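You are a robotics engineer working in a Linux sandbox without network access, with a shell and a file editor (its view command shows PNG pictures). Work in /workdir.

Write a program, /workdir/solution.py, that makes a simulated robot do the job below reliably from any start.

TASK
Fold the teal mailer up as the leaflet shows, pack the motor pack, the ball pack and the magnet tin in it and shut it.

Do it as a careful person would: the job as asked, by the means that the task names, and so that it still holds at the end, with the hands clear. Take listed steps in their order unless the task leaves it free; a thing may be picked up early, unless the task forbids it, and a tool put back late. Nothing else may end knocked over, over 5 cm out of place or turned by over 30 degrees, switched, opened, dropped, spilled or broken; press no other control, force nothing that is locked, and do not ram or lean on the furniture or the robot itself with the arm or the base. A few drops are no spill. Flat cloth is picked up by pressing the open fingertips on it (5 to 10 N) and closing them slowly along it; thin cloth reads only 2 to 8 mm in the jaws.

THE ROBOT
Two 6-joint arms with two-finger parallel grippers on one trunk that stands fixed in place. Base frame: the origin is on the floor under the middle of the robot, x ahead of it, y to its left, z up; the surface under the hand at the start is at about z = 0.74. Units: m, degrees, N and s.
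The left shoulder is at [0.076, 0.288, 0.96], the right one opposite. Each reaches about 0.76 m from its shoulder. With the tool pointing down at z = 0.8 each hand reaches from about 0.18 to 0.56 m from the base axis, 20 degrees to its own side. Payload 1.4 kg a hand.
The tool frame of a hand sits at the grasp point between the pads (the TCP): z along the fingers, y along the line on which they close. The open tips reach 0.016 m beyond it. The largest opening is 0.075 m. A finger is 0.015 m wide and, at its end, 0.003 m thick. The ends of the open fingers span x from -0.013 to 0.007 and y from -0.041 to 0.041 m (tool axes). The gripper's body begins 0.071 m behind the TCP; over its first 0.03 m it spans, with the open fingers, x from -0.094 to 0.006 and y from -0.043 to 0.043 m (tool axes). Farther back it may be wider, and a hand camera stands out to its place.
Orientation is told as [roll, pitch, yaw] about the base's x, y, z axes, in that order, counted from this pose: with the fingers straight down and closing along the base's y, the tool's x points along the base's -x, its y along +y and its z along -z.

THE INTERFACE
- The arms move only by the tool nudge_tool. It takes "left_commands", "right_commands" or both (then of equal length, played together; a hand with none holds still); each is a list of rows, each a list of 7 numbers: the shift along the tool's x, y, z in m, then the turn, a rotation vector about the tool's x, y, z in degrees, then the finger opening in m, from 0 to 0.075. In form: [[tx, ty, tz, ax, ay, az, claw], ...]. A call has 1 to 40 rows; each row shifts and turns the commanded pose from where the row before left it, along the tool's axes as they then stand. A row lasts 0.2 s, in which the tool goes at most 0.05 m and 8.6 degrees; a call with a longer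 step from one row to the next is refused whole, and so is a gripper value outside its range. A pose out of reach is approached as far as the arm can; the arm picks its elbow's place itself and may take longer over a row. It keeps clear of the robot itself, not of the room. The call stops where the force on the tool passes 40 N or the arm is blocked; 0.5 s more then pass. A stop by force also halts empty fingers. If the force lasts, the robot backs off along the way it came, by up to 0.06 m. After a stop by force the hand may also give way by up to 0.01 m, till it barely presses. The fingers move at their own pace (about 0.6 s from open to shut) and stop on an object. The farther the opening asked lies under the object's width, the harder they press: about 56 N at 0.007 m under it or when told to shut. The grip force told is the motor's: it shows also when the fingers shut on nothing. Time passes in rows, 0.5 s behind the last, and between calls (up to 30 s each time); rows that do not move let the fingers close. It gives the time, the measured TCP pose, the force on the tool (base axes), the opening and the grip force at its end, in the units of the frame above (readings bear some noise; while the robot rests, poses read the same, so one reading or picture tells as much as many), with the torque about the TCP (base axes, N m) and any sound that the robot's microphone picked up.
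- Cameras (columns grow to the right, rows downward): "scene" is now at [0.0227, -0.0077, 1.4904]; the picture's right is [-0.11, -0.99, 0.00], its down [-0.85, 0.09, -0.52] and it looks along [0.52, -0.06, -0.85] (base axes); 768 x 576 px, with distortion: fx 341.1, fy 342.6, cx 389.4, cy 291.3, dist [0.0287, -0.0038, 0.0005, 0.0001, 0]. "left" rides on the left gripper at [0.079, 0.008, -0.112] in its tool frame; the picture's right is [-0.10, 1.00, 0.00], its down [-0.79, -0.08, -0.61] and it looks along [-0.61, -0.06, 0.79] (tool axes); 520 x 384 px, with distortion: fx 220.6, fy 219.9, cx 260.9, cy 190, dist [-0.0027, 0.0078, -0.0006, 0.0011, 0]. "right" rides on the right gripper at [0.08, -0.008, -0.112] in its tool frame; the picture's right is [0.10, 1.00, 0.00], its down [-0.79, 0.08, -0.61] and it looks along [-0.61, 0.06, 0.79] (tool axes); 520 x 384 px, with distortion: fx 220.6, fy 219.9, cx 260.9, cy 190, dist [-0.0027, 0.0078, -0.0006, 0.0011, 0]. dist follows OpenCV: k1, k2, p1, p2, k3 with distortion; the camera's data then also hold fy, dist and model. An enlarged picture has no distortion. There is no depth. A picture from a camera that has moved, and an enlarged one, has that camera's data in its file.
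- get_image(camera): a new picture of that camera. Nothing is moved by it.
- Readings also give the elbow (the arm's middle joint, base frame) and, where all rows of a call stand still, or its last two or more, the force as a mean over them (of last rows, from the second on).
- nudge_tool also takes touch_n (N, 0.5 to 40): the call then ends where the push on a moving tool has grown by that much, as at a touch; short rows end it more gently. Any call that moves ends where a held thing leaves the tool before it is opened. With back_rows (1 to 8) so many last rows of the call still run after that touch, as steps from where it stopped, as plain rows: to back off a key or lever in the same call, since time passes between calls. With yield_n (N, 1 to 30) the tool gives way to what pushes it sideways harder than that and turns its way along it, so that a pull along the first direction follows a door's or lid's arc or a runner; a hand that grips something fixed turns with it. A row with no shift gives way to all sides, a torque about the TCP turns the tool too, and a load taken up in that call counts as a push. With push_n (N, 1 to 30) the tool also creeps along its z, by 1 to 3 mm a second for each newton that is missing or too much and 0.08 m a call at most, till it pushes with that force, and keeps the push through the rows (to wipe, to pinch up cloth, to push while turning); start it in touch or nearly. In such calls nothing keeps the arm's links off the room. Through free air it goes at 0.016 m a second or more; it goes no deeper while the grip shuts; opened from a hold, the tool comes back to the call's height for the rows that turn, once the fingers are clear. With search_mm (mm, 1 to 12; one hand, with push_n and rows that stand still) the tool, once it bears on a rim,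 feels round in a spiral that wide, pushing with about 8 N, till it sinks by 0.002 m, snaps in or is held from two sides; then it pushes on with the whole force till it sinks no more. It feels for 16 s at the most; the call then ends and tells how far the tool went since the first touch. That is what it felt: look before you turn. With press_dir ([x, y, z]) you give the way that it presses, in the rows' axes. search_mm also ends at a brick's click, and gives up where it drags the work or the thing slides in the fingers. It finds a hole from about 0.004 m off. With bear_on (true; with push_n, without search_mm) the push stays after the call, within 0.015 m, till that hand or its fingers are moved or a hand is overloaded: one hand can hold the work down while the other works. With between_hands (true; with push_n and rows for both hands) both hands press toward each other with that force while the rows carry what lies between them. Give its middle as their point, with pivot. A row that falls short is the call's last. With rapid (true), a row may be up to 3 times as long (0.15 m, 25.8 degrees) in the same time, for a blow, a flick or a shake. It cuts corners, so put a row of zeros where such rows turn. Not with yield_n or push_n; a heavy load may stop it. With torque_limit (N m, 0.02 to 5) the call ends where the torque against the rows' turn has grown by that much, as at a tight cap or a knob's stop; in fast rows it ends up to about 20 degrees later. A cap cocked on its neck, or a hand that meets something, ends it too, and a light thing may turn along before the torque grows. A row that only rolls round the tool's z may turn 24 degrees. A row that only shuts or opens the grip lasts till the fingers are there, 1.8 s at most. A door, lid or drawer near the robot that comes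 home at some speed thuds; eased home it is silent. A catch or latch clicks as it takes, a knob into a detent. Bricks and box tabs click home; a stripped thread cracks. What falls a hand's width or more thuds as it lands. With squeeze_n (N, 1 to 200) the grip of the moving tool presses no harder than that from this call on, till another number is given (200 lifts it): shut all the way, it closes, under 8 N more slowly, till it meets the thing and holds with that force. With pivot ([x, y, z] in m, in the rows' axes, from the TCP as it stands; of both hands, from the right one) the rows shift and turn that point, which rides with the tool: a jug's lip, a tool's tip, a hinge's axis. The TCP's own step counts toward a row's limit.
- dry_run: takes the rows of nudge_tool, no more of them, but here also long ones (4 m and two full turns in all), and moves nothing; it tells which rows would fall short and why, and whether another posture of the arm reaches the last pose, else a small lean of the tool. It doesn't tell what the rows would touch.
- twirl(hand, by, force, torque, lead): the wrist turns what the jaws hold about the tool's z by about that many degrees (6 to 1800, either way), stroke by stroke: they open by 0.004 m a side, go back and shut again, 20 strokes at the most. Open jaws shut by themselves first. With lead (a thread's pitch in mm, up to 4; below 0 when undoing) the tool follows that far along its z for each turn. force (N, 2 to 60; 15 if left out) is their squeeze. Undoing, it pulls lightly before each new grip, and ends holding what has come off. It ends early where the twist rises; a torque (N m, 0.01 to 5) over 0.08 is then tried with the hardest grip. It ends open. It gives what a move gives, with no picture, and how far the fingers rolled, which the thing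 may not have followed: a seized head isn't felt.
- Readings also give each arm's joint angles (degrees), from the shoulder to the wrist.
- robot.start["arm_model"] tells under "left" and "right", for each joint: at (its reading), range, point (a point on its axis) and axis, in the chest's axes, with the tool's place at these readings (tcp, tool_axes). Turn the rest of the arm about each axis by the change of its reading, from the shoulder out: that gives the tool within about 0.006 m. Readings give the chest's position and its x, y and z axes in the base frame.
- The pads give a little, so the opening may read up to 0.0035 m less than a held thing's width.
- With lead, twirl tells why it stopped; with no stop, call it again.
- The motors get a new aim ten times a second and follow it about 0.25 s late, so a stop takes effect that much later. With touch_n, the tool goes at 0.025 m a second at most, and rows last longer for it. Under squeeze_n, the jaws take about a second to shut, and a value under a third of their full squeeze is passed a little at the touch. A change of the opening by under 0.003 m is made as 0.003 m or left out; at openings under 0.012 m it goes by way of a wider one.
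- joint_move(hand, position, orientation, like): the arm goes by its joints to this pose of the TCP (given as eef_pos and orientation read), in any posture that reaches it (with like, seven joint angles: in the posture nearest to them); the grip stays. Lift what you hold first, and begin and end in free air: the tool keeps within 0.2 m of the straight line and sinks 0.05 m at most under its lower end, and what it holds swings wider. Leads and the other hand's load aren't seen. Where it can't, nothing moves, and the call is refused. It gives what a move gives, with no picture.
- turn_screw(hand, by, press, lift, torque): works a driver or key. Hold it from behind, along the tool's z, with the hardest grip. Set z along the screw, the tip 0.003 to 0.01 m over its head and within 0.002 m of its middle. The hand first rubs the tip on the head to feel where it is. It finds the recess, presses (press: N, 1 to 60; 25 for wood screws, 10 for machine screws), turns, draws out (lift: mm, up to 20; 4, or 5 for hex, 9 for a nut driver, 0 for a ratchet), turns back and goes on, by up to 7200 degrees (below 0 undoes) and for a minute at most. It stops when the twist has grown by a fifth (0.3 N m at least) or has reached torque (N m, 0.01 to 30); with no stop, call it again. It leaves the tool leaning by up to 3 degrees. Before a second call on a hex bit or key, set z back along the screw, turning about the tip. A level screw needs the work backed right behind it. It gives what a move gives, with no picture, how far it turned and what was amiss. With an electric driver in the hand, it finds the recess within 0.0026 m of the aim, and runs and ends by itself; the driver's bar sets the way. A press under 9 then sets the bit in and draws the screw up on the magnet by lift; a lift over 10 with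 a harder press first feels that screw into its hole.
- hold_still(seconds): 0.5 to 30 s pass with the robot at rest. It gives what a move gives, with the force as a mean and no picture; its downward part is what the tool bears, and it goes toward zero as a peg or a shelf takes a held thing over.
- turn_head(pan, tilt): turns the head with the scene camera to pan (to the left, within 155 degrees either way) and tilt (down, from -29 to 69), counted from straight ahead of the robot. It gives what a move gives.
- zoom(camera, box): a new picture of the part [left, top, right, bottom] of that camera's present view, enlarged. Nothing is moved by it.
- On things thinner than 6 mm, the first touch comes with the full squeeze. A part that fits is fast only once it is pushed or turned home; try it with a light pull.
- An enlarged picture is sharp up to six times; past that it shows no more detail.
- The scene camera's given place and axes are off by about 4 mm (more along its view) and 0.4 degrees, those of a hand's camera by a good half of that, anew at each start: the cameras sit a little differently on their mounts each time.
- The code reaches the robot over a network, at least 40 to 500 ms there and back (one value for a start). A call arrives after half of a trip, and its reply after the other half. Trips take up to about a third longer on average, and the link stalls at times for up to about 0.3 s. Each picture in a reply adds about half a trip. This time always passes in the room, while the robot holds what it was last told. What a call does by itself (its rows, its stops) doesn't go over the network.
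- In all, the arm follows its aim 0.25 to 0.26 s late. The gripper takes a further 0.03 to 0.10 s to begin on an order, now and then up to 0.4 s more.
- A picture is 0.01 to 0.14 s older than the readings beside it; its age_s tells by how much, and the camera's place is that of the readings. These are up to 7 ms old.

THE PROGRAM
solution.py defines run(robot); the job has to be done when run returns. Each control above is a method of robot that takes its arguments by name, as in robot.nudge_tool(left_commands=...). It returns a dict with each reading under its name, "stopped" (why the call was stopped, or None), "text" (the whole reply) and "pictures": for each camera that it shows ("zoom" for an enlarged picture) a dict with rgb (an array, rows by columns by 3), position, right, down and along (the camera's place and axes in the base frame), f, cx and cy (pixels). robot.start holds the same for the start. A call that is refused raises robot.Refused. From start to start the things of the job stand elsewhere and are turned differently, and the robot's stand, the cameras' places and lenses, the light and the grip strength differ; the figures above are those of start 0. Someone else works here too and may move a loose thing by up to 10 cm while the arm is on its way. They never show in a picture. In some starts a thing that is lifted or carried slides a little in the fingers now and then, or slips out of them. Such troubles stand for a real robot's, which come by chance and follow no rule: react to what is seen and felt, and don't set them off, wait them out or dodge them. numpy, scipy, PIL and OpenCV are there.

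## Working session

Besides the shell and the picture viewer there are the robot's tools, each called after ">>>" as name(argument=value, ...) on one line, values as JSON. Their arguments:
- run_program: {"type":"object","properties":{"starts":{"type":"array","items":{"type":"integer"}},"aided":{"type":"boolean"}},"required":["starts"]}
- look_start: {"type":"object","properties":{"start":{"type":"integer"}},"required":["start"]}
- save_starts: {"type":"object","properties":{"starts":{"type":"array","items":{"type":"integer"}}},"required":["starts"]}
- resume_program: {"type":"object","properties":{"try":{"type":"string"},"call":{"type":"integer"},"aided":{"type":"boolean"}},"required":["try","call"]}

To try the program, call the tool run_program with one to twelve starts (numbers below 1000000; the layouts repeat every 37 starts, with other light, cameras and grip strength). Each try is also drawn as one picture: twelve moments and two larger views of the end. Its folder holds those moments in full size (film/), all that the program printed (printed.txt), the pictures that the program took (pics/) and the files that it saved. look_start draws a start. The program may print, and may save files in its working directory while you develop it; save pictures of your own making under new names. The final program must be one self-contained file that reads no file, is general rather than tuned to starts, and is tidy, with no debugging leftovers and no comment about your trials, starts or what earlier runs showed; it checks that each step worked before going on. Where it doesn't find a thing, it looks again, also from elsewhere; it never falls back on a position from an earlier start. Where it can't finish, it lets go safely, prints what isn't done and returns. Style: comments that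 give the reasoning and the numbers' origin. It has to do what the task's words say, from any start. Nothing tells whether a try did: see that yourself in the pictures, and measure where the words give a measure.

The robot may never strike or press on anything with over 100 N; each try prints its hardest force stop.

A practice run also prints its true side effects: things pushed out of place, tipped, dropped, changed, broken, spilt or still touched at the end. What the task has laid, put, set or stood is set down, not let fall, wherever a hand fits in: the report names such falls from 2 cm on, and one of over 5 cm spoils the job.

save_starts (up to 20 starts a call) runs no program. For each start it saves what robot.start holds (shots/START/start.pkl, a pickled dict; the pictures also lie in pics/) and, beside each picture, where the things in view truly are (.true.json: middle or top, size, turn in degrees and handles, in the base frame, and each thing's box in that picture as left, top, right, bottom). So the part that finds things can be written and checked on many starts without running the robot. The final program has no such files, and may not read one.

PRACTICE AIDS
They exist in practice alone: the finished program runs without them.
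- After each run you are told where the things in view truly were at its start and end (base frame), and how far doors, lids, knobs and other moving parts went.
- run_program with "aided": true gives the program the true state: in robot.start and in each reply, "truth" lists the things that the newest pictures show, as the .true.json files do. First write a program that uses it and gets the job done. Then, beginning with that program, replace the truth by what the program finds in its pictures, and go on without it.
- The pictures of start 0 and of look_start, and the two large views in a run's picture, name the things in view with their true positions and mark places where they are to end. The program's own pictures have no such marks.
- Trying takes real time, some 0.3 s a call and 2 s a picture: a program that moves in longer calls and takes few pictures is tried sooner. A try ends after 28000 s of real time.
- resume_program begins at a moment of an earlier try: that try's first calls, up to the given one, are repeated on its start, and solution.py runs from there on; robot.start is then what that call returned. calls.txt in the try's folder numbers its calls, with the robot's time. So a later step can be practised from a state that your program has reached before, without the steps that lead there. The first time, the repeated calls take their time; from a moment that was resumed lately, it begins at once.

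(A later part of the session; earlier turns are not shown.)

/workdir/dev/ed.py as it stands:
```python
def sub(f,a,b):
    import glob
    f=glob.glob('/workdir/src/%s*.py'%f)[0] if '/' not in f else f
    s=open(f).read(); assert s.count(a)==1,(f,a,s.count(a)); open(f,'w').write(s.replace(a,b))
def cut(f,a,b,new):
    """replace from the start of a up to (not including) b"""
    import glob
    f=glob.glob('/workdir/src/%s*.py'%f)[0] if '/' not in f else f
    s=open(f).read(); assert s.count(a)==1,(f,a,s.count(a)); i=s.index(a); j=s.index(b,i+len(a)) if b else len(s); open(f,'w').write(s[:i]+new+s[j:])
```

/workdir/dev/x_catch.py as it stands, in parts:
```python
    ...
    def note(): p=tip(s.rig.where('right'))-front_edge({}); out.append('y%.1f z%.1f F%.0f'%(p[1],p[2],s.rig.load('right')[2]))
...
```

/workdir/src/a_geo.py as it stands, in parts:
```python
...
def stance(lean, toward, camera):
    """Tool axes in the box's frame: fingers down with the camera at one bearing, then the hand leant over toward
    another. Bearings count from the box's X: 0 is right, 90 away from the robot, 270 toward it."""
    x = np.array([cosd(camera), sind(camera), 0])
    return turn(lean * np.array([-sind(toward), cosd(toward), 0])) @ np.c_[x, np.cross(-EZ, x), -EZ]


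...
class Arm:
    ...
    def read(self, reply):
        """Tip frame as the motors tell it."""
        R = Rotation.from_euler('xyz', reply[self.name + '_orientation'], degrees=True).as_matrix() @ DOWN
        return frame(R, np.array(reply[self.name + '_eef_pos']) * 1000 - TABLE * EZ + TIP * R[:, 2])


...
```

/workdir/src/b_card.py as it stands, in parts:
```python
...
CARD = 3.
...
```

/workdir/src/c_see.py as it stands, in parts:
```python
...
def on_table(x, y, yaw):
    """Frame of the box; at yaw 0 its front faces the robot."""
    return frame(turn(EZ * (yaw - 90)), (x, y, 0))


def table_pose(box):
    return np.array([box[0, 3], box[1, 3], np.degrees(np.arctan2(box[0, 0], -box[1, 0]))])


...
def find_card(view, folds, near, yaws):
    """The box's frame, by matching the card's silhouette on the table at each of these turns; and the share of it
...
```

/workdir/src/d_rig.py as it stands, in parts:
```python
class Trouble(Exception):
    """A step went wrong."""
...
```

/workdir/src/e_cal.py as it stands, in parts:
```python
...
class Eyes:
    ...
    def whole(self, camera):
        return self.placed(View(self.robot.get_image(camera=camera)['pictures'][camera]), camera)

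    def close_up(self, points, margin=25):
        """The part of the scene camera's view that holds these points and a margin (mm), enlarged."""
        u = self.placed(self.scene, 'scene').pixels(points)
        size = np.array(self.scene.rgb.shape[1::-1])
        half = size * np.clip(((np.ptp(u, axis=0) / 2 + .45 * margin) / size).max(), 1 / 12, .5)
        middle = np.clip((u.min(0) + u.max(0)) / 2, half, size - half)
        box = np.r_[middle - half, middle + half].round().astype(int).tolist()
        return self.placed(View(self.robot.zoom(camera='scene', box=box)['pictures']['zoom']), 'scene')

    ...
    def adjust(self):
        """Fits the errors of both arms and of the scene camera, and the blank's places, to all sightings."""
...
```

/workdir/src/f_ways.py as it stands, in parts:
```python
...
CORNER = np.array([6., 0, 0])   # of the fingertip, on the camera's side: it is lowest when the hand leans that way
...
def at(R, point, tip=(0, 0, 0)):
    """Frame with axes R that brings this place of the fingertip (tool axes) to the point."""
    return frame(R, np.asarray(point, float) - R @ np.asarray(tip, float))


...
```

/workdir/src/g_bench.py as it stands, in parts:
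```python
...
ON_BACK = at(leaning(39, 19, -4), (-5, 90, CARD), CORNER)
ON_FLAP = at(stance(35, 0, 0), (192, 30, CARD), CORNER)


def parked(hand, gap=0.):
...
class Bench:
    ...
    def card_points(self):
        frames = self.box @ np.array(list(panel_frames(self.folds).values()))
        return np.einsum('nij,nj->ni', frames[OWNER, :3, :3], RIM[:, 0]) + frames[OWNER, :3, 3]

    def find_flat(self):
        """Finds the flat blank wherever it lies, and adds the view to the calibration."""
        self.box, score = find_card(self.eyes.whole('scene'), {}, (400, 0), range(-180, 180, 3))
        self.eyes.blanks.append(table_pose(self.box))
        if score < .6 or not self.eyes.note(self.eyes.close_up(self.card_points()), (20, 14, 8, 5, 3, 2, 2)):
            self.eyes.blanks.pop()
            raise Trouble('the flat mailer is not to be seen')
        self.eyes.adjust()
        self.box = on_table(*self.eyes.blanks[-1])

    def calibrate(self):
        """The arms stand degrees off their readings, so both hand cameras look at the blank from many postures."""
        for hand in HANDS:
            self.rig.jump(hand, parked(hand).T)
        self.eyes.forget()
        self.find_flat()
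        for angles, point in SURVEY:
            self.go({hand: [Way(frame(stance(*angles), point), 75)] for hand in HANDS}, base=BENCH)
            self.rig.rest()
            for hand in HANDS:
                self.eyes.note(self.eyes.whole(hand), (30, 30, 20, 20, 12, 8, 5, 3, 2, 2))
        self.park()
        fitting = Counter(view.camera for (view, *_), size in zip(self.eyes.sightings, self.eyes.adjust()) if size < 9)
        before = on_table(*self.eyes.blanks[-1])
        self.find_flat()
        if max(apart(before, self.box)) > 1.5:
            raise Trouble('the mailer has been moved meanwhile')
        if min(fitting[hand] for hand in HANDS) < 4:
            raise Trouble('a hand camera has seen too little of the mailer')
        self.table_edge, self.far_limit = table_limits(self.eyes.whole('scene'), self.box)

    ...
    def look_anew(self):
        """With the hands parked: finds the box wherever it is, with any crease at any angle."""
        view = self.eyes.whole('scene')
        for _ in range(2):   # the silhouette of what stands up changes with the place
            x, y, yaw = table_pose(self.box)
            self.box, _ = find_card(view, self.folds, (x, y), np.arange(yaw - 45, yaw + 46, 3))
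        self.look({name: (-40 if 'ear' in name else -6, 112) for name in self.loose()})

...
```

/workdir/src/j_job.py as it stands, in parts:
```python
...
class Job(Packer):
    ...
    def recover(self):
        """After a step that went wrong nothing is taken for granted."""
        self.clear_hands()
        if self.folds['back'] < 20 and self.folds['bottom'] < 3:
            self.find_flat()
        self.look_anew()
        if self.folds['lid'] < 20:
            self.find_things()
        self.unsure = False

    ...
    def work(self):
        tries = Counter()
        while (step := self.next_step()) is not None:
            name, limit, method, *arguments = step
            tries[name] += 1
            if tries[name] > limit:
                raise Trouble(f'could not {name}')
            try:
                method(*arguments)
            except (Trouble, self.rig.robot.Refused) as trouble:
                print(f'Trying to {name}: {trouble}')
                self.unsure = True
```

```bash
cd /workdir; cat src/h_fold.py; cat dev/dev.py
```

```text
UPRIGHT = 85.   # a wall, ear or wing must rest at this angle at least, or the next flap jams on it


class Folder(Bench):
    """The folds. A crease that is held at an angle creeps, in about ten seconds, to a rest at 0.6 of that angle:
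    what is to rest at 90 degrees has to be held at 150."""
    skim = -1.   # height at which a fingertip is aimed to skim the table; raised if it jams, lowered if it misses the card

    def flat_place(self):
        """Where the blank is to lie: its tuck clear of what stands behind, its front edge clear of the table's."""
        x = min(368., self.far_limit - 278 - 8)
        if -8 < x - 117 - self.table_edge < 14:
            x = self.table_edge + 117 - 8 if self.table_edge > 230 else self.table_edge + 117 + 14
        return on_table(x, 0, 0)

    def drag(self):
        """Slides the flat blank to its place under two fingertips that press on its side flaps or on its ears."""
        start, end = table_pose(self.box), table_pose(self.flat_place())
        count = int(max(np.linalg.norm((end - start)[:2]) / 12, abs(end - start)[2] / 3)) + 2
        boxes = [on_table(*pose) for pose in np.linspace(start, end, count)]
        axes = {hand: Way(frame(stance(22, 345, 330))).seen_from(BENCH, hand == 'left').T[:3, :3] for hand in HANDS}

        def ease(hand, path):
            ends = [path[0] + 50 * EZ, path[0], path[-1]]
            return min(15, *(self.rig.comfort(hand, at(axes[hand], p)) for p in ends), *(p[0] - max(self.table_edge, 230) for p in ends))

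        spots = {hand: max(([place(box, (SIDE[hand] * x, y, CARD)) for box in boxes] for x, y in ((135, 0), (120, -85), (120, 85))),
                           key=lambda path: ease(hand, path)) for hand in HANDS}
        self.rig.move({hand: pressing(at(axes[hand], spots[hand][0], CORNER), 10) for hand in HANDS})
        aims = {hand: self.rig.where(hand)[:3, 3] + spots[hand][-1] - spots[hand][0] for hand in HANDS}
        self.rig.move({hand: [Way(at(axes[hand], b, CORNER), force=-10 * EZ + 4 * unit(b - a + 1e-9))
                              for a, b in zip(spots[hand], spots[hand][1:])] for hand in HANDS})
        for _ in range(2):   # the soft wrists trail; the tips stick to the card and so tell what is missing
            lags = {hand: (aims[hand] - self.rig.where(hand)[:3, 3]) * [1, 1, 0] for hand in HANDS}
            if 2 < max(map(np.linalg.norm, lags.values())) < 30:
                self.rig.move({hand: [self.rig.goal[hand].shifted(lags[hand], pace=5)] for hand in HANDS})
        self.rig.move({hand: lifting(at(axes[hand], spots[hand][-1], CORNER), 10) for hand in HANDS})
        self.park()
        self.find_flat()

    def raise_bottom(self):
        """No finger gets under the flat card. So the back wall is held down, and all that lies before it is raised
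        by its front edge, as a long lever; this creases the back wall and brings the front one within reach."""
        self.press_on('left', ON_BACK, 0)
        before = self.box
        self.look()
        if max(apart(before, self.box)) > 6:
            raise Trouble('the mailer has been moved')
        overhangs = place(self.box, front_edge({}))[0] < self.table_edge - 4
        if not overhangs and front_edge(self.folds)[2] < 9:
            self.catch_edge()
        else:
            self.lift_edge(13 if overhangs else min(13, front_edge(self.folds)[2] - 2))

    def catch_edge(self):
        """A fingertip pushes on the cut edge with 10 N, just off the table, and lifts it a little by friction."""
        R, corner = turn(EX * 3) @ stance(38, 0, 0), (6, -thickness(0), 0)

        def lifted(a, push=10.):   # the crease resists with 2.3 N at the edge
            along, across = cosd(a) * EY - sind(a) * EZ, sind(a) * EY + cosd(a) * EZ
            return Way(at(R, front_edge({'bottom': a}) + self.skim * EZ, corner), force=push * along + 2.3 * min(a / 6, 1) * across)

        try:
            self.go({'right': [lifted(0, 0).shifted((0, -4, z), pace) for z, pace in ((100, 35), (40, 35), (6, 20), (0, 2))]
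                     + [lifted(0, push) for push in np.linspace(0, 10, 8)]})
        except Trouble:
            self.skim += 1.2
            raise
        self.go({'right': [lifted(a) for a in (.15, .3, .45, .6, .8, 1, 1.5, 2, 3, 4, 6, 8, 10, 12, 14, 16, 18, 20, 22, 24, 26, 28)]})
        self.rig.rest(7)
        down = [Way(lifted(a).T, force=push * EY) for a, push in ((24, 6), (20, 2), (16, 0))]
        self.go({'right': down + [down[-1].shifted(-15 * EY), down[-1].shifted((90, -15, 60))]})
        self.look({'bottom': (0, 30)})
        if self.folds['bottom'] < 3:
            self.skim -= .7

    def lift_edge(self, overlap):
        """The side of a finger, reaching so far below the edge, carries it up and over to 93 degrees."""
        first = np.degrees(np.arcsin(front_edge(self.folds)[2] / 171))

        def on_edge(a, push=0.):
            low = np.clip(1 - a / 25, 0, 1)   # down there the forearm has to keep off the trunk
            R, depth = turn(EX * (6 - 5 * low)) @ stance(35 + 8 * low, 0, 0), overlap / cosd(35 + 8 * low)
            return Way(at(R, front_edge({'bottom': a}), (6, -thickness(depth), -depth)), force=push * EY + .8 * cosd(a) * (push > 0) * EZ)

        start = on_edge(first).shifted(-9 * EY)
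        self.go({'right': [start.shifted(100 * EZ), start.shifted(25 * EZ), start.shifted(0 * EZ, 10), Way(on_edge(first).T, force=5 * EY, pace=4)]})
        angles = np.r_[np.arange(first, first + 12, 2), np.arange(first + 12, 91, 5), 93]
        self.go({'right': [on_edge(a, np.interp(a, [15, 60, 90], [5, 2.6, 2.2])) for a in angles]})
        self.rig.rest(13)
        self.go({'right': [on_edge(a) for a in np.arange(85, 44, -5)] + [on_edge(45).shifted(by) for by in ((0, -20, 0), (60, -20, 50))]})
        self.idle('right')
        self.folds['bottom'] = 50.
        self.look({'bottom': (0, 80)})

    def fold_front(self):
        """Pinches the raised front wall and sets the bottom down again, against which the wall is then folded."""
        self.let_go()
        self.look()
        raised, grip = self.folds['bottom'], pinch((45, -82), 132)
        near = np.clip(place(self.box, (0, 278, 0))[0] + 25 - self.far_limit, 0, 8)   # the tuck must not catch behind

        def holding(bottom, front, force=0., back=0., gap=0.):
            return Way(frame(p=-back * EY) @ panel_frames({'bottom': bottom, 'front': front})['front'] @ grip, gap, -force * EZ, pace=15)

        first = self.folds['front']
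        self.go({'right': [withdrawn(holding(raised, first, gap=30), 70), holding(raised, first, gap=30), holding(raised, first)]})
        if not 1 < self.rig.opening('right') < 6:
            raise Trouble('the front wall is not between the fingers')
        self.folds.update(bottom=0., back=raised - 3, front=75.)
        self.go({'right': [holding(raised, first, back=near)]
                 + [holding(bottom, front, 4 * min(front / 20, 1), near) for bottom, front in through([(raised, first), (0, 90)], 13)]
                 + [holding(0, front, 7, back) for front, back in through([(90, near), (128, 0)], 8)]})
        self.rig.rest(12)
        self.go({'right': [holding(0, front, 2) for front in np.linspace(128, 78, 8)]})
        self.rig.jaws('right', 30)
        self.go({'right': [withdrawn(holding(0, 78, gap=30), 80)]})
        self.idle('right')
        self.look({'back': (0, 80), 'front': (0, 100)})

    def overbend(self, wall):
        """From 128 degrees on a wall's ears bear on the side flaps; pressed hard, they swing out and let it go on."""
        self.go({'right': [wall_way(wall, a, 54, np.interp(a, [128, 135, 140, 150], [280, 480, 630, 800]), drag=.7) for a in range(130, 151, 2)]})
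        self.rig.rest(12)

    def stand_back(self):
        """Pushes the back wall over by the tuck, slides down the lid to the wall itself, and presses that."""
        self.press_on('left', ON_FLAP, 20)
        first = self.folds['back']

        def by_tuck(a, torque):
            up = np.clip((a - 50) / 40, 0, 1)   # while the tuck lies low, the finger's side takes its edge
            return wall_way('back', a, 224 - 22 * up, torque, 22 * (1 - up))

        start = by_tuck(first, 0).shifted(12 * EY)
        self.go({'right': [Way(frame(start.T[:3, :3], (200, start.T[1, 3] - 40, start.T[2, 3] + 45))), start.shifted(35 * EZ), start]
                 + [by_tuck(a, min(280, 10 * (a - first))) for a in np.linspace(first, 122, 15)]})
        self.rig.rest(4)
        self.go({'right': [wall_way('back', a, r, 260, drag=.6) for a, r in through([(122, 202), (128, 54)], 15)]})
        self.overbend('back')
        self.go({'right': [wall_way('back', a, r, np.interp(a, [122, 140, 146], [0, 150, 400])) for a, r in through([(146, 54), (122, 200)], 12)]
                 + [wall_way('back', a, 200, 0) for a in np.linspace(115, 80, 6)]
                 + [wall_way('back', 80, 200, 0).shifted(by) for by in ((30, 0, 50), (180, -60, 50))]})
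        self.idle('right')
        self.folds.update({'back': 92., 'left back ear': -27., 'right back ear': -27.})
        self.look({'back': (50, 105), 'left back ear': (-45, 10), 'right back ear': (-45, 10)})

    def stand_front(self):
        self.press_on('left', ON_FLAP, 20)
        first = self.folds['front']
        start = wall_way('front', first - 10, 54, 0)
        self.go({'right': [start.shifted(60 * EZ), start] + [wall_way('front', a, 54, 4.6 * (a - first), drag=np.interp(a, [80, 110], [0, .7]))
                                                             for a in np.linspace(first, 126, 12)]})
        self.overbend('front')
        self.go({'right': [wall_way('front', a, 54, 3 * max(a - 90, 0)) for a in np.linspace(146, 78, 14)]
                 + [wall_way('front', 78, 54, 0).shifted(60 * EZ)]})
        self.idle('right')
        self.folds.update({'front': 89., 'left front ear': -15., 'right front ear': -15.})
        self.look({'front': (60, 105), 'left front ear': (-45, 10), 'right front ear': (-45, 10)})

    def swing(self, hand, flap, stances, point, force, first, last, seconds, drag=0.):
        """Pushes an ear or a wing round to the angle last, holds it there, and lets it spring back."""
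        folds = self.folds_for(hand)

        def way(a, push, clear=0.):
            return pushing(folds, 'right ' + flap, a, keyed(stances, a), point, push, clear, drag * (a > 100))

        start, back = way(first, 0, 11), .5 * last - 5
        self.go({hand: [withdrawn(start, 70), start]
                 + [way(a, force * np.interp(a - first, [0, 12, 146], [.2, 1, .85])) for a in np.linspace(first, last, int((last - first) / 8))]})
        self.rig.rest(seconds)
        self.go({hand: [way(a, push) for a, push in through([(last, .75 * force), (back, 0)], 7)] + [withdrawn(way(back, 0), 90)]})
        self.folds[f'{hand} {flap}'] = .62 * last
        self.look({f'{hand} {flap}': (-40, 110)})

    def fold_ear(self, hand, wall):
        self.hold_front(OTHER[hand])
        first = self.folds[f'{hand} {wall} ear']
        if wall == 'front':
            self.swing(hand, 'front ear', EAR_STANCES['front'], (131, -80), 2.5, first - 15 * (first > 40), 146, 9)
        elif first < 40:
            self.swing(hand, 'back ear', EAR_STANCES['behind'], (131, 80), 2.6, first, 105, 5)
        else:   # nothing holds the back wall, and it would set back under the push: that is kept low and turned downward
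            self.swing(hand, 'back ear', EAR_STANCES['back'], (131, 68), 2.5, first - 15, 145, 9, .4)

    def get_under(self, hand):
        """The holder tips the box so that a finger gets under the flat side flap."""
        other = OTHER[hand]
        held = panel_frames(self.folds)['front'] @ FRONT_GRIP
        held[:2, 3] = self.own(other, self.rig.where(other))[:2, 3]
        pivot = 100. if other in self.latched else 229.
        tipped = hinge(EY, pivot * EX, np.degrees(38 / (229 + pivot))) @ held   # lifts the flap's end by 38 mm
        R = keyed(SIDE_STANCES, 0)
        self.go({other: [Way(held), Way(tipped, pace=5)], hand: [Way(frame(R, (250, -6, 90)))]})
        self.go({hand: [Way(frame(R, (245, -6, 8))), Way(frame(R, (213, -6, 4)), pace=12)]})
        self.go({other: [Way(held, pace=5)] + ramp(held, 0, 0 * EZ, -12 * EZ)})

    def straighten_back(self):
        """Folding the ears sets the back wall back. Under 83 degrees their ends rise into the side flaps' way, and past
        91 the wings come into it. The worn crease has 11 degrees of slack, within which the wall stays where it is put;
        to get farther it has to be pressed and held."""
        self.let_go()
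        self.idle('left')
        self.press_on('right', ON_FLAP, 20)
        self.look()
        first = self.folds['back']
        last, seconds = (88, 1) if first > 88 - 11 else (101, 10)
        clear = wall_way('back', first - 5, 200, 0)
        around = [clear.shifted(by) for by in ((180, -60, 50), (30, 0, 50))]
        self.go({'left': [*around, clear] + [wall_way('back', a, 200, 7 * (a - first)) for a in np.linspace(first, last, 6)]})
        self.rig.rest(seconds)
        self.go({'left': [wall_way('back', 85, 200, 0), clear] + around[::-1]})
        self.idle('left')
        self.look()

    def roll_side(self, hand):
        """A finger rolls the side flap over the ears, till the open jaws stand astride it."""
        now = [self.folds[f'{hand} {name}'] for name in SIDE_CREASES]
        if sum(now) < 30:
            self.get_under(hand)
            ways = [side_way(rolled(a)) for a in np.r_[np.arange(22, 91, 8.5), np.arange(100, 181, 10), np.arange(187, 230, 7)]]
        elif sum(now) < 220:   # it has sprung back from an earlier try, and its end hangs over the ears
            ways = [outer_way(a) for a in np.linspace(now[0] - 12, 88, 9)] + [side_way(rolled(a)) for a in np.arange(201, 230, 7)]
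            ways.insert(0, withdrawn(ways[0], 80))
        else:
            ways = [withdrawn(astride(56, 40), 70), astride(56, 40)]
        self.tabs.setdefault(hand, 0)
        self.go({hand: ways})

    def fold_side(self, hand):
        """The jaws squeeze the double wall and push its two tabs down into their slots, where they click."""
        self.hold_front(OTHER[hand])
        clicks = self.rig.clicks
        self.roll_side(hand)
        self.go({hand: [astride(*key) for key in ((37, 30), (33, 22), (30, 18), (26, 18))]})
        for depth in (10, 7):
            self.go({hand: [Way(astride(10, 18).T, 0, pace=2)]})
            if self.rig.opening(hand) < 14:   # three layers of card; more means that the flap has jammed
                self.go({hand: [Way(astride(10, 18).T, 0)] * 5}, squeeze_n=10)   # a light grip lets the inner wall slide down
                self.go({hand: [Way(astride(10, depth).T, 0, -10 * EZ, pace=2)]}, squeeze_n=10)
            self.go({hand: [Way(astride(10, 16).T, max(26, self.rig.opening(hand) + 12))]}, squeeze_n=200)
            if self.rig.clicks - clicks >= 2:
                break
        self.rig.move({hand: [withdrawn(self.rig.goal[hand], 80)]})
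        self.idle(hand)
        self.folds.update({f'{hand} outer': 90., f'{hand} top': 80., f'{hand} inner': 99., f'{hand} front ear': 90., f'{hand} back ear': 90.})
        self.look({hand + ' outer': (0, 100)})
        if self.folds[hand + ' outer'] < 80:
            self.tabs[hand] = 0
            self.folds.update({f'{hand} top': 42., f'{hand} inner': 62.})
            self.look({hand + ' outer': (0, 100)})
            return
        # Only the tabs can keep the wall shut; so if it stays shut twice, they are home even though no click was heard.
        self.tabs[hand] += max(self.rig.clicks - clicks, 1)
        if self.tabs[hand] >= 2:
            self.latched.add(hand)
            self.folds.update({f'{hand} outer': 90., f'{hand} top': 80., f'{hand} inner': 99.})

    def fold_wing(self, hand):
        self.hold_front(OTHER[hand])
        first = self.folds[hand + ' wing']
        self.swing(hand, 'wing', [(0, 40, -32, 0)], (126, 176), 4, first - 10 * (first > 20), 149, 9)
        self.idle(hand)

    def crease_tuck(self):
        """Softens the tuck's crease in a pinch, so that one fingertip can bend it later."""
        self.hold_front('right')
        back, lid, first = (self.folds[name] for name in ('back', 'lid', 'tuck'))

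        def holding(give, tuck, gap=0., push=0.):
            T = panel_frames({'back': back, 'lid': lid - give, 'tuck': tuck})['tuck'] @ pinch((40, 246), 230, -1)
            return Way(T, gap, push * EY, pace=8)

        self.go({'left': [withdrawn(holding(0, first, 30), 70), holding(0, first, 30), holding(0, first)]})
        if not 1 < self.rig.opening('left') < 6:
            raise Trouble('the tuck is not between the fingers')
        self.go({'left': [holding(a / 9, a, 0, min(a / 15, 1) * (3 + a / 45)) for a in np.linspace(first, 84, 14)]})
        self.rig.rest(8)
        self.go({'left': [holding(0, 50)]})
        self.rig.jaws('left', 30)
        self.go({'left': [withdrawn(holding(0, 50, 30), 70)]})
        self.idle('left')
        self.folds['tuck'] = 48.
        self.look({'tuck': (0, 80)})

    def shut(self):
        """The jaws keep the tuck bent well under the lid while they roll the lid down, till the tuck's edge is behind
        the front wall. Then the front finger lets go and the rear one presses the lid home."""
        self.let_go()
        self.look()
        bent, first = 113., self.folds['tuck']
        gap, lean = corner_grip(bent)
        start = corner_way(0, first, 56, -3)
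        keys = [(0, first, -3, 0), (7, 75, -9, 2.6), (6, 95, lean + 10, 4.2), (0, bent, lean + 10, 5.5)]
        self.go({'right': [start.shifted((40, 0, 30)), start.shifted(8 * EZ), start]
                 + [corner_way(lid, tuck, 56, tilt, push) for lid, tuck, tilt, push in through(keys, 15)]})
        self.go({'right': [corner_way(10, bent, gap, lean + 10, 5, 3)]})
        self.rig.rest(3)
        self.go({'right': [corner_way(lid, bent, gap, lean + lid, 4, 3.5) for lid in np.linspace(13, 64, 20)]})
        self.go({'right': [corner_way(lid, bent, gap + 3, tilt, 0, 3, True) for lid, tilt in through([(64, lean + 64), (68, 15), (76, 5)], 10)]})
        self.press_lid(76)

    def press_lid(self, first):
        self.go({'right': [corner_way(lid, 90, 56, 0, 0, push, True) for lid, push in through([(first, 3), (88, 4), (91, 7)], 10)]})
        self.rig.rest(10)
        last = corner_way(90, 90, 56, 0, about_lid=True)
        self.go({'right': [last, last.shifted(8 * EZ, 3), last.shifted(70 * EZ)]})
        self.idle('right')
        self.rig.rest(5)
        self.folds.update(lid=90., tuck=88.)
        self.look({'lid': (20, 95)})


# ---------------------------------------------------------------- development harness
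import pickle,zlib,base64,traceback,time,sys
np.set_printoptions(precision=1,suppress=True,linewidth=220)
SHORT={'bottom':'R','front':'F','back':'B','lid':'LID','tuck':'TK'}
for _s in ('left','right'):
    for _n,_k in (('front ear','FE'),('back ear','BE'),('wing','W'),('outer','O'),('top','T'),('inner','I')): SHORT[f'{_s} {_n}']=_s[0].upper()+_k
def _nm(n): return n[12:].replace('wall top','top').replace(' wall','').replace('lid wing','wing').replace(' flap','')
LOG=open('log.txt','w',buffering=1)
def log(*a): print(*a,file=LOG)
_print=print
def print(*a,**k):
    _print(*a,**k)
    if not k: _print('PRINT',*a,file=LOG)
class Spy:
    def __init__(s,robot): s._r=robot; s.start=robot.start; s.n=0; s.ang={}; s.tb=None; s.items={}; s.fresh=set(); s.eat(robot.start); s.pic=0
    def eat(s,r):
        s.fresh=set()
        for t in r.get('truth',[]):
            if t['name']=='teal mailer': s.tb=(np.array(t['centre'])*1000,t['yaw']+90,t['tilt']); s.fresh.add('box')
            elif 'now' in t: s.ang[_nm(t['name'])]=t['now']; s.fresh.add(_nm(t['name']))
            elif 'centre' in t: s.items[t['name']]=t
    def __getattr__(s,k):
        f=getattr(s._r,k)
        if not callable(f) or k=='Refused': return f
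        def g(*a,**kw):
            s.n+=1; r=f(*a,**kw)
            if k in('zoom','get_image'): s.eat(r)
            extra=[l for l in r['text'].split('\n') if not l.startswith(('time_s','left_','right_','chest','head')) and l.strip() and 'joints allow' not in l and not l.startswith('stops so far')]
            if k not in('zoom','get_image') and extra: log('   !!',s.n,' '.join(extra)[:200])
            return r
        return g
_move=Rig.move
def _logged(rig,plans,**o):
    try: _move(rig,plans,**o)
    finally:
        s=DEV[0]; f=sys._getframe(1)
        while f.f_code.co_name in('go','jaws','idle','park','aside','<dictcomp>') : f=f.f_back
        t='     %s:%d #%d'%(f.f_code.co_name,f.f_lineno,rig.robot.n)
        for h in plans:
            T=s.own(h,rig.where(h)); G=s.own(h,rig.goal[h].T); F=s.box[:3,:3].T@rig.felt(h)*([-1,1,1] if h=='left' else 1)
            t+=' | %s %s e%s f%s'%(h[0],T[:3,3].round().astype(int),T[:3,3]-G[:3,3],F.round().astype(int))
            if rig.goal[h].gap>0 or rig.opening(h)>1: t+=' g%.1f'%rig.opening(h)
        log(re.sub(r'\[ +','[',re.sub(r'(?<=\S)  +',' ',t)))
Rig.move=_logged; DEV=[None]
class Dev(Job):
    def report(s,tag):
        spy=s.rig.robot; t='  ~%s #%d box %s'%(tag,spy.n,table_pose(s.box))
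        if 'box' in spy.fresh: t+=' true-est %s tilt %s'%(np.r_[spy.tb[0][:2],spy.tb[1]]-table_pose(s.box),spy.tb[2])
        tr=dict(spy.ang); fresh=set(spy.fresh)
        if s.folds['back']<20 and 'back' in fresh: tr['bottom']=tr['back']; tr['back']=0; fresh.add('bottom')
        for n in SHORT:
            if n in s.loose() and (abs(s.folds[n])>2.5 or abs(tr.get(n,0))>2.5 and n in fresh):
                t+=' %s %.0f'%(SHORT[n],s.folds[n])+('(%.0f!)'%tr[n] if n in fresh and abs(tr[n]-s.folds[n])>3.5 else '')
        log(re.sub(r'\[ +','[',re.sub(r'(?<=\S)  +',' ',t)))
    def look(s,*a,**k):
        try: e=super().look(*a,**k)
        except Trouble: s.report('LOOKFAIL'); raise
        s.report('%d/%d'%e.support(s.box,s.folds)); return e
    def find_flat(s): super().find_flat(); s.report('flat')
    def calibrate(s): super().calibrate(); log('cal',s.eyes.adjust().round(),'table',s.table_edge,s.far_limit)
    def find_things(s):
        super().find_things(); log('  things',' | '.join('%s %s %.0f m%.1f'%(t.name[:4],v.place.round(),v.bearing,v.misfit)+('' if t.name not in s.rig.robot.items else ' d%s'%(np.array(s.rig.robot.items[t.name]['centre'][:2])*1000-v.place).round()) for t,v in s.seen.items()),'packed',' '.join('%s %s %.0f m%.1f'%(t.name[:4],place(inv(s.box),(*v.place,0))[:2].round(),(v.bearing+90)%180-90,v.misfit) for t,v in s.packed.items()))
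    def next_step(s):
        step=super().next_step(); log('STEP',step and step[0],'#%d'%s.rig.robot.n,'t=%.0f'%s.rig.reply['time_s']); s.save('s%03d'%s.rig.robot.n)
        if step and STOP and re.search(STOP,step[0]): return None
        return step
    def save(s,name):
        spy=s.rig.robot; st=dict(rig={k:v for k,v in s.rig.__dict__.items() if k not in('robot','reply')},reply={k:v for k,v in s.rig.reply.items() if k!='pictures'},
            job={k:v for k,v in s.__dict__.items() if k not in('rig','eyes')},scene={**s.eyes.scene.lens,'rgb':None},err=s.eyes.scene_error,spy=(spy.n,spy.ang,spy.tb,spy.items),blanks=s.eyes.blanks,
            sightings=[({**v.__dict__,'rgb':None,'lens':None},*r) for v,*r in s.eyes.sightings])
        st['rig']['arms']={h:a.__dict__ for h,a in s.rig.arms.items()}; st['rig']['goal']={h:g.__dict__ for h,g in s.rig.goal.items()}
        st['job']['seen']={t.name:tuple(v) for t,v in s.seen.items()}; st['job']['packed']={t.name:tuple(v) for t,v in s.packed.items()}
        open(name+'.state','wb').write(base64.b64encode(zlib.compress(pickle.dumps(st))))
    @classmethod
    def load(c,spy,blob):
        st=pickle.loads(zlib.decompress(base64.b64decode(blob))); s=c.__new__(c); s.__dict__.update(st['job'])
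        def mk(k,d): o=k.__new__(k); o.__dict__.update(d); return o
        N={t.name:t for t in THINGS}; s.seen={N[k]:Seen(*v) for k,v in s.seen.items()}; s.packed={N[k]:Seen(*v) for k,v in s.packed.items()}
        s.rig=mk(Rig,st['rig']); s.rig.robot=spy; s.rig.reply=st['reply']
        s.rig.arms={h:mk(Arm,d) for h,d in s.rig.arms.items()}; s.rig.goal={h:mk(Way,d) for h,d in s.rig.goal.items()}
        s.eyes=mk(Eyes,dict(rig=s.rig,robot=spy,scene=View({**st['scene'],'rgb':np.zeros((576,768,3),np.uint8)}),scene_error=st['err'],sightings=[(mk(View,v),*r) for v,*r in st['sightings']],blanks=st['blanks']))
        spy.n,spy.ang,spy.tb,spy.items=st['spy']
        s.rig.__dict__.setdefault('adrift',set()); s.rig.__dict__.setdefault('clicks',0); s.__dict__.setdefault('tabs',{}); return s
def peek(s,tag,cam='left',names=('left outer','left top','left inner','back','front')):
    spy=s.rig.robot; spy.get_image(camera=cam); f=set(spy.fresh)
    if not set(names)<=f: spy.zoom(camera='scene',box=[270,200,470,350]); f|=spy.fresh
    log('  PEEK',tag,' '.join('%s %s'%(SHORT[n],spy.ang[n] if n in f else '?') for n in names),'g%.1f'%s.rig.opening(cam),'F%.0f'%s.rig.reply[cam+'_grasp_force'],'clicks',s.rig.clicks)
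def run(robot):
    spy=Spy(robot); s=DEV[0]=Dev.load(spy,STATE) if STATE else Dev(spy); t=time.time()
    try:
        (exp if 'exp' in globals() else Job.work)(s); print('DONE')
    except Exception: log(traceback.format_exc()); print(traceback.format_exc()[-300:])
    log('END #%d real %.0f s'%(spy.n,time.time()-t))
```

```bash
cd /workdir; cp -r src old/src_084; cat > /tmp/e.py <<'EOF'
exec(open('/workdir/dev/ed.py').read())
sub('e_', """    def close_up(self, points, margin=25):""", """    def turn_head(self, pan, tilt):
        self.rig.reply = self.robot.turn_head(pan=pan, tilt=tilt)
        self.scene = self.whole('scene')

    def close_up(self, points, margin=25):""")
sub('g_', """ON_FLAP = at(stance(35, 0, 0), (192, 30, CARD), CORNER)
""", """ON_FLAP = at(stance(35, 0, 0), (192, 30, CARD), CORNER)
GLANCES = [(0, 58), (25, 50), (-25, 50)]            # pans and tilts of the head that between them cover the table
""")
cut('g_', "        self.box, score = find_card(self.eyes.whole('scene'), {}, (400, 0)", "    def calibrate(self):", """        for glance in (None, *GLANCES):
            if glance:
                self.eyes.turn_head(*glance)
            self.box, score = find_card(self.eyes.whole('scene'), {}, (400, 0), range(-180, 180, 3))
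            self.eyes.blanks.append(table_pose(self.box))
            if score > .6 and self.eyes.note(self.eyes.close_up(self.card_points()), (20, 14, 8, 5, 3, 2, 2)):
                self.eyes.adjust()
                self.box = on_table(*self.eyes.blanks[-1])
                return
            self.eyes.blanks.pop()
        raise Trouble('the flat mailer is not to be seen')

""")
sub('j_', """        if self.folds['back'] < 20 and self.folds['bottom'] < 3:
            self.find_flat()
        self.look_anew()
""", """        self.look_anew()
        if self.folds['back'] < 20 and self.folds['bottom'] < 3:
            self.find_flat()
""")
sub('j_', """except (Trouble, self.rig.robot.Refused) as trouble:""", """except (Trouble, ValueError, self.rig.robot.Refused) as trouble:   # ValueError: a fit that found nothing to go by""")
EOF
cat dev/ed.py; python3 /tmp/e.py; diff -r src old/src_084; grep -h leant runs/*/log.txt | cut -c1-220 | sort | uniq -c | head
```

```text
def sub(f,a,b):
    import glob
    f=glob.glob('/workdir/src/%s*.py'%f)[0] if '/' not in f else f
    s=open(f).read(); assert s.count(a)==1,(f,a,s.count(a)); open(f,'w').write(s.replace(a,b))
def cut(f,a,b,new):
    """replace from the start of a up to (not including) b"""
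    import glob
    f=glob.glob('/workdir/src/%s*.py'%f)[0] if '/' not in f else f
    s=open(f).read(); assert s.count(a)==1,(f,a,s.count(a)); i=s.index(a); j=s.index(b,i+len(a)) if b else len(s); open(f,'w').write(s[:i]+new+s[j:])
diff -r src/e_cal.py old/src_084/e_cal.py
48,51d47
<     def turn_head(self, pan, tilt):
<         self.rig.reply = self.robot.turn_head(pan=pan, tilt=tilt)
<         self.scene = self.whole('scene')
< 
diff -r src/g_bench.py old/src_084/g_bench.py
9d8
< GLANCES = [(0, 58), (25, 50), (-25, 50)]            # pans and tilts of the head that between them cover the table
82,90c81,83
<         for glance in (None, *GLANCES):
<             if glance:
<                 self.eyes.turn_head(*glance)
<             self.box, score = find_card(self.eyes.whole('scene'), {}, (400, 0), range(-180, 180, 3))
<             self.eyes.blanks.append(table_pose(self.box))
<             if score > .6 and self.eyes.note(self.eyes.close_up(self.card_points()), (20, 14, 8, 5, 3, 2, 2)):
<                 self.eyes.adjust()
<                 self.box = on_table(*self.eyes.blanks[-1])
<                 return
---
>         self.box, score = find_card(self.eyes.whole('scene'), {}, (400, 0), range(-180, 180, 3))
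>         self.eyes.blanks.append(table_pose(self.box))
>         if score < .6 or not self.eyes.note(self.eyes.close_up(self.card_points()), (20, 14, 8, 5, 3, 2, 2)):
92c85,87
<         raise Trouble('the flat mailer is not to be seen')
---
>             raise Trouble('the flat mailer is not to be seen')
>         self.eyes.adjust()
>         self.box = on_table(*self.eyes.blanks[-1])
diff -r src/j_job.py old/src_084/j_job.py
64d63
<         self.look_anew()
66a66
>         self.look_anew()
85c85
<             except (Trouble, ValueError, self.rig.robot.Refused) as trouble:   # ValueError: a fit that found nothing to go by
---
>             except (Trouble, self.rig.robot.Refused) as trouble:
      1    !! 159 the right forearm leant on something, up to 6 N
      1    !! 160 the right forearm leant on something, up to 5 N
      1    !! 198 the right forearm leant on something, up to 5 N
      1    !! 206 the right forearm leant on something, up to 5 N
      1    !! 207 the right forearm leant on something, up to 5 N
      1    !! 251 the right forearm leant on something, up to 10 N
      1    !! 252 the right forearm leant on something, up to 9 N
```

```bash
cd /workdir; grep -l leant runs/*/log.txt; for f in $(grep -l leant runs/*/log.txt); do echo == $f; grep -B4 -A3 leant $f | cut -c1-200; done; grep -l -i "leant\|lean " runs/*/*.txt | head -20; ls runs/076_start39
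```

```text
runs/063_start0/log.txt
runs/065_start8/log.txt
runs/076_start39/log.txt
== runs/063_start0/log.txt
     fold_wing:1360 #247 | l [269 -12 191] e[-0.7 -1.9 1.2] f[-1 -1 -3]
STEP crease the tuck #247 t=601
     crease_tuck:1371 #248 | l [40 59 195] e[0.5 -1.1 1.6] f[-1 0 -3] g2.0
     crease_tuck:1374 #249 | l [41 53 176] e[1.4 0.6 1.5] f[-3 10 -1] g2.0
   !! 251 the right forearm leant on something, up to 10 N
     crease_tuck:1376 #251 | l [40 41 187] e[-0.1 0.2 1.5] f[-2 2 -3] g2.0
   !! 252 the right forearm leant on something, up to 9 N
     crease_tuck:1377 #252 | l [40 41 187] e[0. 0.1 1.2] f[-2 2 -2] g30.3
     crease_tuck:1378 #253 | l [85 1 223] e[-0.1 0.1 1.3] f[-2 3 -2] g30.3
     crease_tuck:1379 #254 | l [271 -12 191] e[0.9 -1.8 0.5] f[-1 0 -2]
== runs/065_start8/log.txt
STEP straighten the back wall #158 t=423
   !! 159 the right forearm leant on something, up to 6 N
     straighten_back:1363 #159 | l [15 20 199] e[-0.3 17.4 4. ] f[-2 -5 -2]
   !! 160 the right forearm leant on something, up to 5 N
     straighten_back:1365 #161 | l [194 77 237] e[-1.5 0.5 0.6] f[0 0 1]
     straighten_back:1366 #162 | l [269 -10 190] e[-0.6 -0.4 -0.3] f[0 0 1]
  ~273/326 #163 box [385.6 0.3 1.2] true-est [-11.6 1.7 -0.2] tilt 0 F 87 B 92 LID 3 LFE 90 LBE 90 LO 50 LT 43 LI 61 RFE 89 RBE 88
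--
     fold_side:1399 #203 | l [268 -11 191] e[-2.1 -0.7 0.8] f[-1 -1 -2]
  ~263/357 #204 box [386.9 0.3 0.8] true-est [-11.9 1.7 0.2] tilt 0 F 87 B 84 LO 51 LT 80 LI 99(73!) RFE 89 RBE 88
  ~262/338 #205 box [386.9 0.3 0.9] true-est [-11.9 1.7 0.1] tilt 0 F 87 B 84 LO 51 LT 42 LI 62(73!) RFE 89 RBE 88
STEP straighten the back wall #205 t=534
   !! 206 the right forearm leant on something, up to 5 N
     straighten_back:1363 #206 | l [13 19 201] e[-2.2 14.9 5.7] f[-2 -4 -4]
   !! 207 the right forearm leant on something, up to 5 N
     straighten_back:1365 #208 | l [193 59 247] e[-1.8 -0.4 4.3] f[-3 0 -5]
     straighten_back:1366 #209 | l [269 -11 190] e[-0.7 -1. 0.4] f[0 -1 -1]
  ~246/315 #210 box [385.8 1. 1.4] true-est [-11.8 2. -0.4] tilt 0 F 87 B 92 LID 3 LO 51 LT 42 LI 62 RFE 89 RBE 88
== runs/076_start39/log.txt
     hold_front:1105 #194 | l [34 -52 30] e[0.4 3.1 -0. ] f[2 0 2] g2.2
     hold_front:1108 #195 | l [37 -53 27] e[2.8 0.8 -2.8] f[-1 -1 -12] g2.2
  ~280/336 #196 box [388. -0.6 -0.2] true-est [-4. -11.4 -1.8] tilt 0 F 88 B 89 RFE 90 RBE 89
     get_under:1346 #197 | l [41 -55 36] e[-0.4 1.2 -0.1] f[3 -1 2] g2.2 | r [250 -4 90] e[0.1 2. 0. ] f[0 1 0]
   !! 198 the right forearm leant on something, up to 5 N
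     get_under:1347 #198 | r [214 -5 2] e[0.5 1.5 -1.7] f[2 1 1]
     get_under:1348 #199 | l [40 -59 27] e[2.4 -2.4 -3. ] f[-1 0 -13] g2.2
     roll_side:1378 #200 | r [76 -1 39] e[-4.6 5. 2.5] f[1 0 -2] g38.3
runs/014_start19/printed.txt
runs/057_start19/printed.txt
runs/063_start0/log.txt
runs/065_start8/log.txt
runs/076_start39/log.txt
calls.txt
film
film.png
log.txt
pics
printed.txt
s000.state
s040.state
s052.state
s060.state
s067.state
s076.state
s083.state
s094.state
s105.state
s111.state
s118.state
s122.state
s126.state
s130.state
s143.state
s147.state
s151.state
s164.state
s187.state
s208.state
s218.state
s231.state
s236.state
s249.state
s262.state
s275.state
s285.state
s299.state
s307.state
s323.state
solution.py
```

```bash
cd /workdir; cat runs/076_start39/printed.txt | cut -c1-300 | head -20; grep -n "STEP\|things\|!!" runs/076_start39/log.txt | cut -c1-200; sed -n 195,201p runs/076_start39/calls.txt | cut -c1-200; ls runs/076_start39/pics | tr '\n' ' '
```

```text
Trying to pack the ball pack: stopped in row 12 (left hand): the held thing left the tool; the commanded pose is now the measured one
DONE
1:STEP calibrate #0 t=0
13:  things moto [269. 420.] 141 m1.1 d[10. -9.] | ball [362. 403.] 85 m0.8 d[  9. -11.] | magn [ 386. -248.] 2 m0.4 d[-11. -10.] packed 
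14:STEP clear the table #40 t=38
22:  things moto [269. 420.] 141 m1.0 d[10. -9.] | ball [362. 403.] 85 m0.8 d[  9. -11.] | magn [ 380. -377.] 179 m0.4 d[-15. -10.] packed 
23:STEP lay the mailer straight #52 t=58
31:STEP lay the mailer straight #60 t=74
38:STEP raise the bottom #67 t=85
47:STEP raise the bottom #76 t=115
54:STEP fold the front wall #83 t=144
65:STEP stand the back wall up #94 t=182
74:STEP stand the front wall up #105 t=232
80:STEP set the mailer in place #111 t=260
88:STEP fold the right back ear in #118 t=274
92:STEP fold the right back ear in #122 t=290
96:STEP fold the right front ear in #126 t=311
100:STEP fold the left back ear in #130 t=332
113:STEP fold the left back ear in #143 t=360
117:STEP fold the left front ear in #147 t=382
121:STEP straighten the back wall #151 t=403
134:STEP fold the left side #164 t=441
153:   !! 183 heard: click, click
159:STEP fold the right side #187 t=486
170:   !! 198 the right forearm leant on something, up to 5 N
177:   !! 204 heard: click, click
183:STEP find the things #208 t=526
190:  things moto [270. 420.] 141 m1.1 d[ 9. -9.] | ball [362. 403.] 85 m0.8 d[  9. -11.] | magn [ 380. -376.] 178 m0.5 d[-15. -11.] packed 
191:STEP pack the motor pack #218 t=534
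200:  things ball [362. 403.] 85 m0.8 d[  9. -11.] | magn [ 380. -376.] 178 m0.4 d[-15. -11.] packed moto [-50.   3.] 2 m2.2
201:STEP pack the ball pack #231 t=555
205:   !! 236 stopped in row 12 (left hand): the held thing left the tool; the commanded pose is now the measured one
208:STEP take stock #236 t=568
215:  things ball [372. 315.] 50 m0.8 d[  6. -12.] | magn [ 380. -376.] 178 m0.4 d[-15. -11.] packed moto [-50.   3.] 2 m2.2
216:STEP pack the ball pack #249 t=577
225:  things magn [ 380. -376.] 178 m0.5 d[-15. -11.] packed moto [-50.   3.] 2 m2.3 ball [49.  5.] 1 m3.9
226:STEP pack the magnet tin #262 t=602
235:  things  packed moto [-51.   3.] 1 m2.3 ball [49.  5.] 1 m3.9 magn [-2. -1.] 1 m0.2
236:STEP fold the right wing in #275 t=624
246:STEP fold the left wing in #285 t=656
260:STEP crease the tuck #299 t=692
268:STEP shut the lid #307 t=720
282:STEP None #323 t=769
195 500.2 s nudge_tool
196 500.4 s zoom
197 502.2 s nudge_tool
198 504.2 s nudge_tool
199 506.0 s nudge_tool
200 514.0 s nudge_tool
201 516.1 s nudge_tool
000_left.json 000_left.png 000_right.json 000_right.png 000_scene.json 000_scene.png 003_scene.json 003_scene.png 004_zoom.json 004_zoom.png 007_left.json 007_left.png 008_right.json 008_right.png 012_left.json 012_left.png 013_right.json 013_right.png 016_left.json 016_left.png 017_right.json 017_right.png 021_left.json 021_left.png 022_right.json 022_right.png 025_left.json 025_left.png 026_right.json 026_right.png 030_left.json 030_left.png 031_right.json 031_right.png 035_left.json 035_left.png 036_right.json 036_right.png 038_scene.json 038_scene.png 039_zoom.json 039_zoom.png 040_scene.json 040_scene.png 041_scene.json 041_scene.png 042_zoom.json 042_zoom.png 043_zoom.json 043_zoom.png 044_zoom.json 044_zoom.png 046_right.json 046_right.png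 055_scene.json 055_scene.png 056_zoom.json 056_zoom.png 057_zoom.json 057_zoom.png 058_zoom.json 058_zoom.png 067_scene.json 067_scene.png 068_zoom.json 068_zoom.png 076_scene.json 076_scene.png 077_zoom.json 077_zoom.png 081_zoom.json 081_zoom.png 090_zoom.json 090_zoom.png 091_zoom.json 091_zoom.png 099_zoom.json 099_zoom.png 103_zoom.json 103_zoom.png 113_zoom.json 113_zoom.png 128_zoom.json 128_zoom.png 136_zoom.json 136_zoom.png 139_zoom.json 139_zoom.png 144_zoom.json 144_zoom.png 149_zoom.json 149_zoom.png 154_zoom.json 154_zoom.png 159_zoom.json 159_zoom.png 164_zoom.json 164_zoom.png 168_zoom.json 168_zoom.png 173_zoom.json 173_zoom.png 178_zoom.json 178_zoom.png 183_zoom.json 183_zoom.png 191_zoom.json 191_zoom.png 197_zoom.json 197_zoom.png 200_zoom.json 200_zoom.png 205_zoom.json 205_zoom.png 222_zoom.json 222_zoom.png 227_zoom.json 227_zoom.png 231_zoom.json 231_zoom.png 244_zoom.json 244_zoom.png 251_zoom.json 251_zoom.png 252_scene.json 252_scene.png 253_zoom.json 253_zoom.png 254_zoom.json 254_zoom.png 255_zoom.json 255_zoom.png 257_left.json 257_left.png 264_zoom.json 264_zoom.png 265_scene.json 265_scene.png 266_zoom.json 266_zoom.png 267_zoom.json 267_zoom.png 268_zoom.json 268_zoom.png 270_left.json 270_left.png 281_scene.json 281_scene.png 282_zoom.json 282_zoom.png 283_scene.json 283_scene.png 284_zoom.json 284_zoom.png 285_zoom.json 285_zoom.png 286_zoom.json 286_zoom.png 288_left.json 288_left.png 295_zoom.json 295_zoom.png 296_scene.json 296_scene.png 297_zoom.json 297_zoom.png 298_zoom.json 298_zoom.png 299_zoom.json 299_zoom.png 301_right.json 301_right.png 308_zoom.json 308_zoom.png 309_scene.json 309_scene.png 310_zoom.json 310_zoom.png 311_zoom.json 311_zoom.png 312_zoom.json 312_zoom.png 313_zoom.json 313_zoom.png 317_zoom.json 317_zoom.png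 321_zoom.json 321_zoom.png 328_zoom.json 328_zoom.png 332_zoom.json 332_zoom.png 336_zoom.json 336_zoom.png 346_zoom.json 346_zoom.png 351_zoom.json 351_zoom.png 363_zoom.json 363_zoom.png 
```

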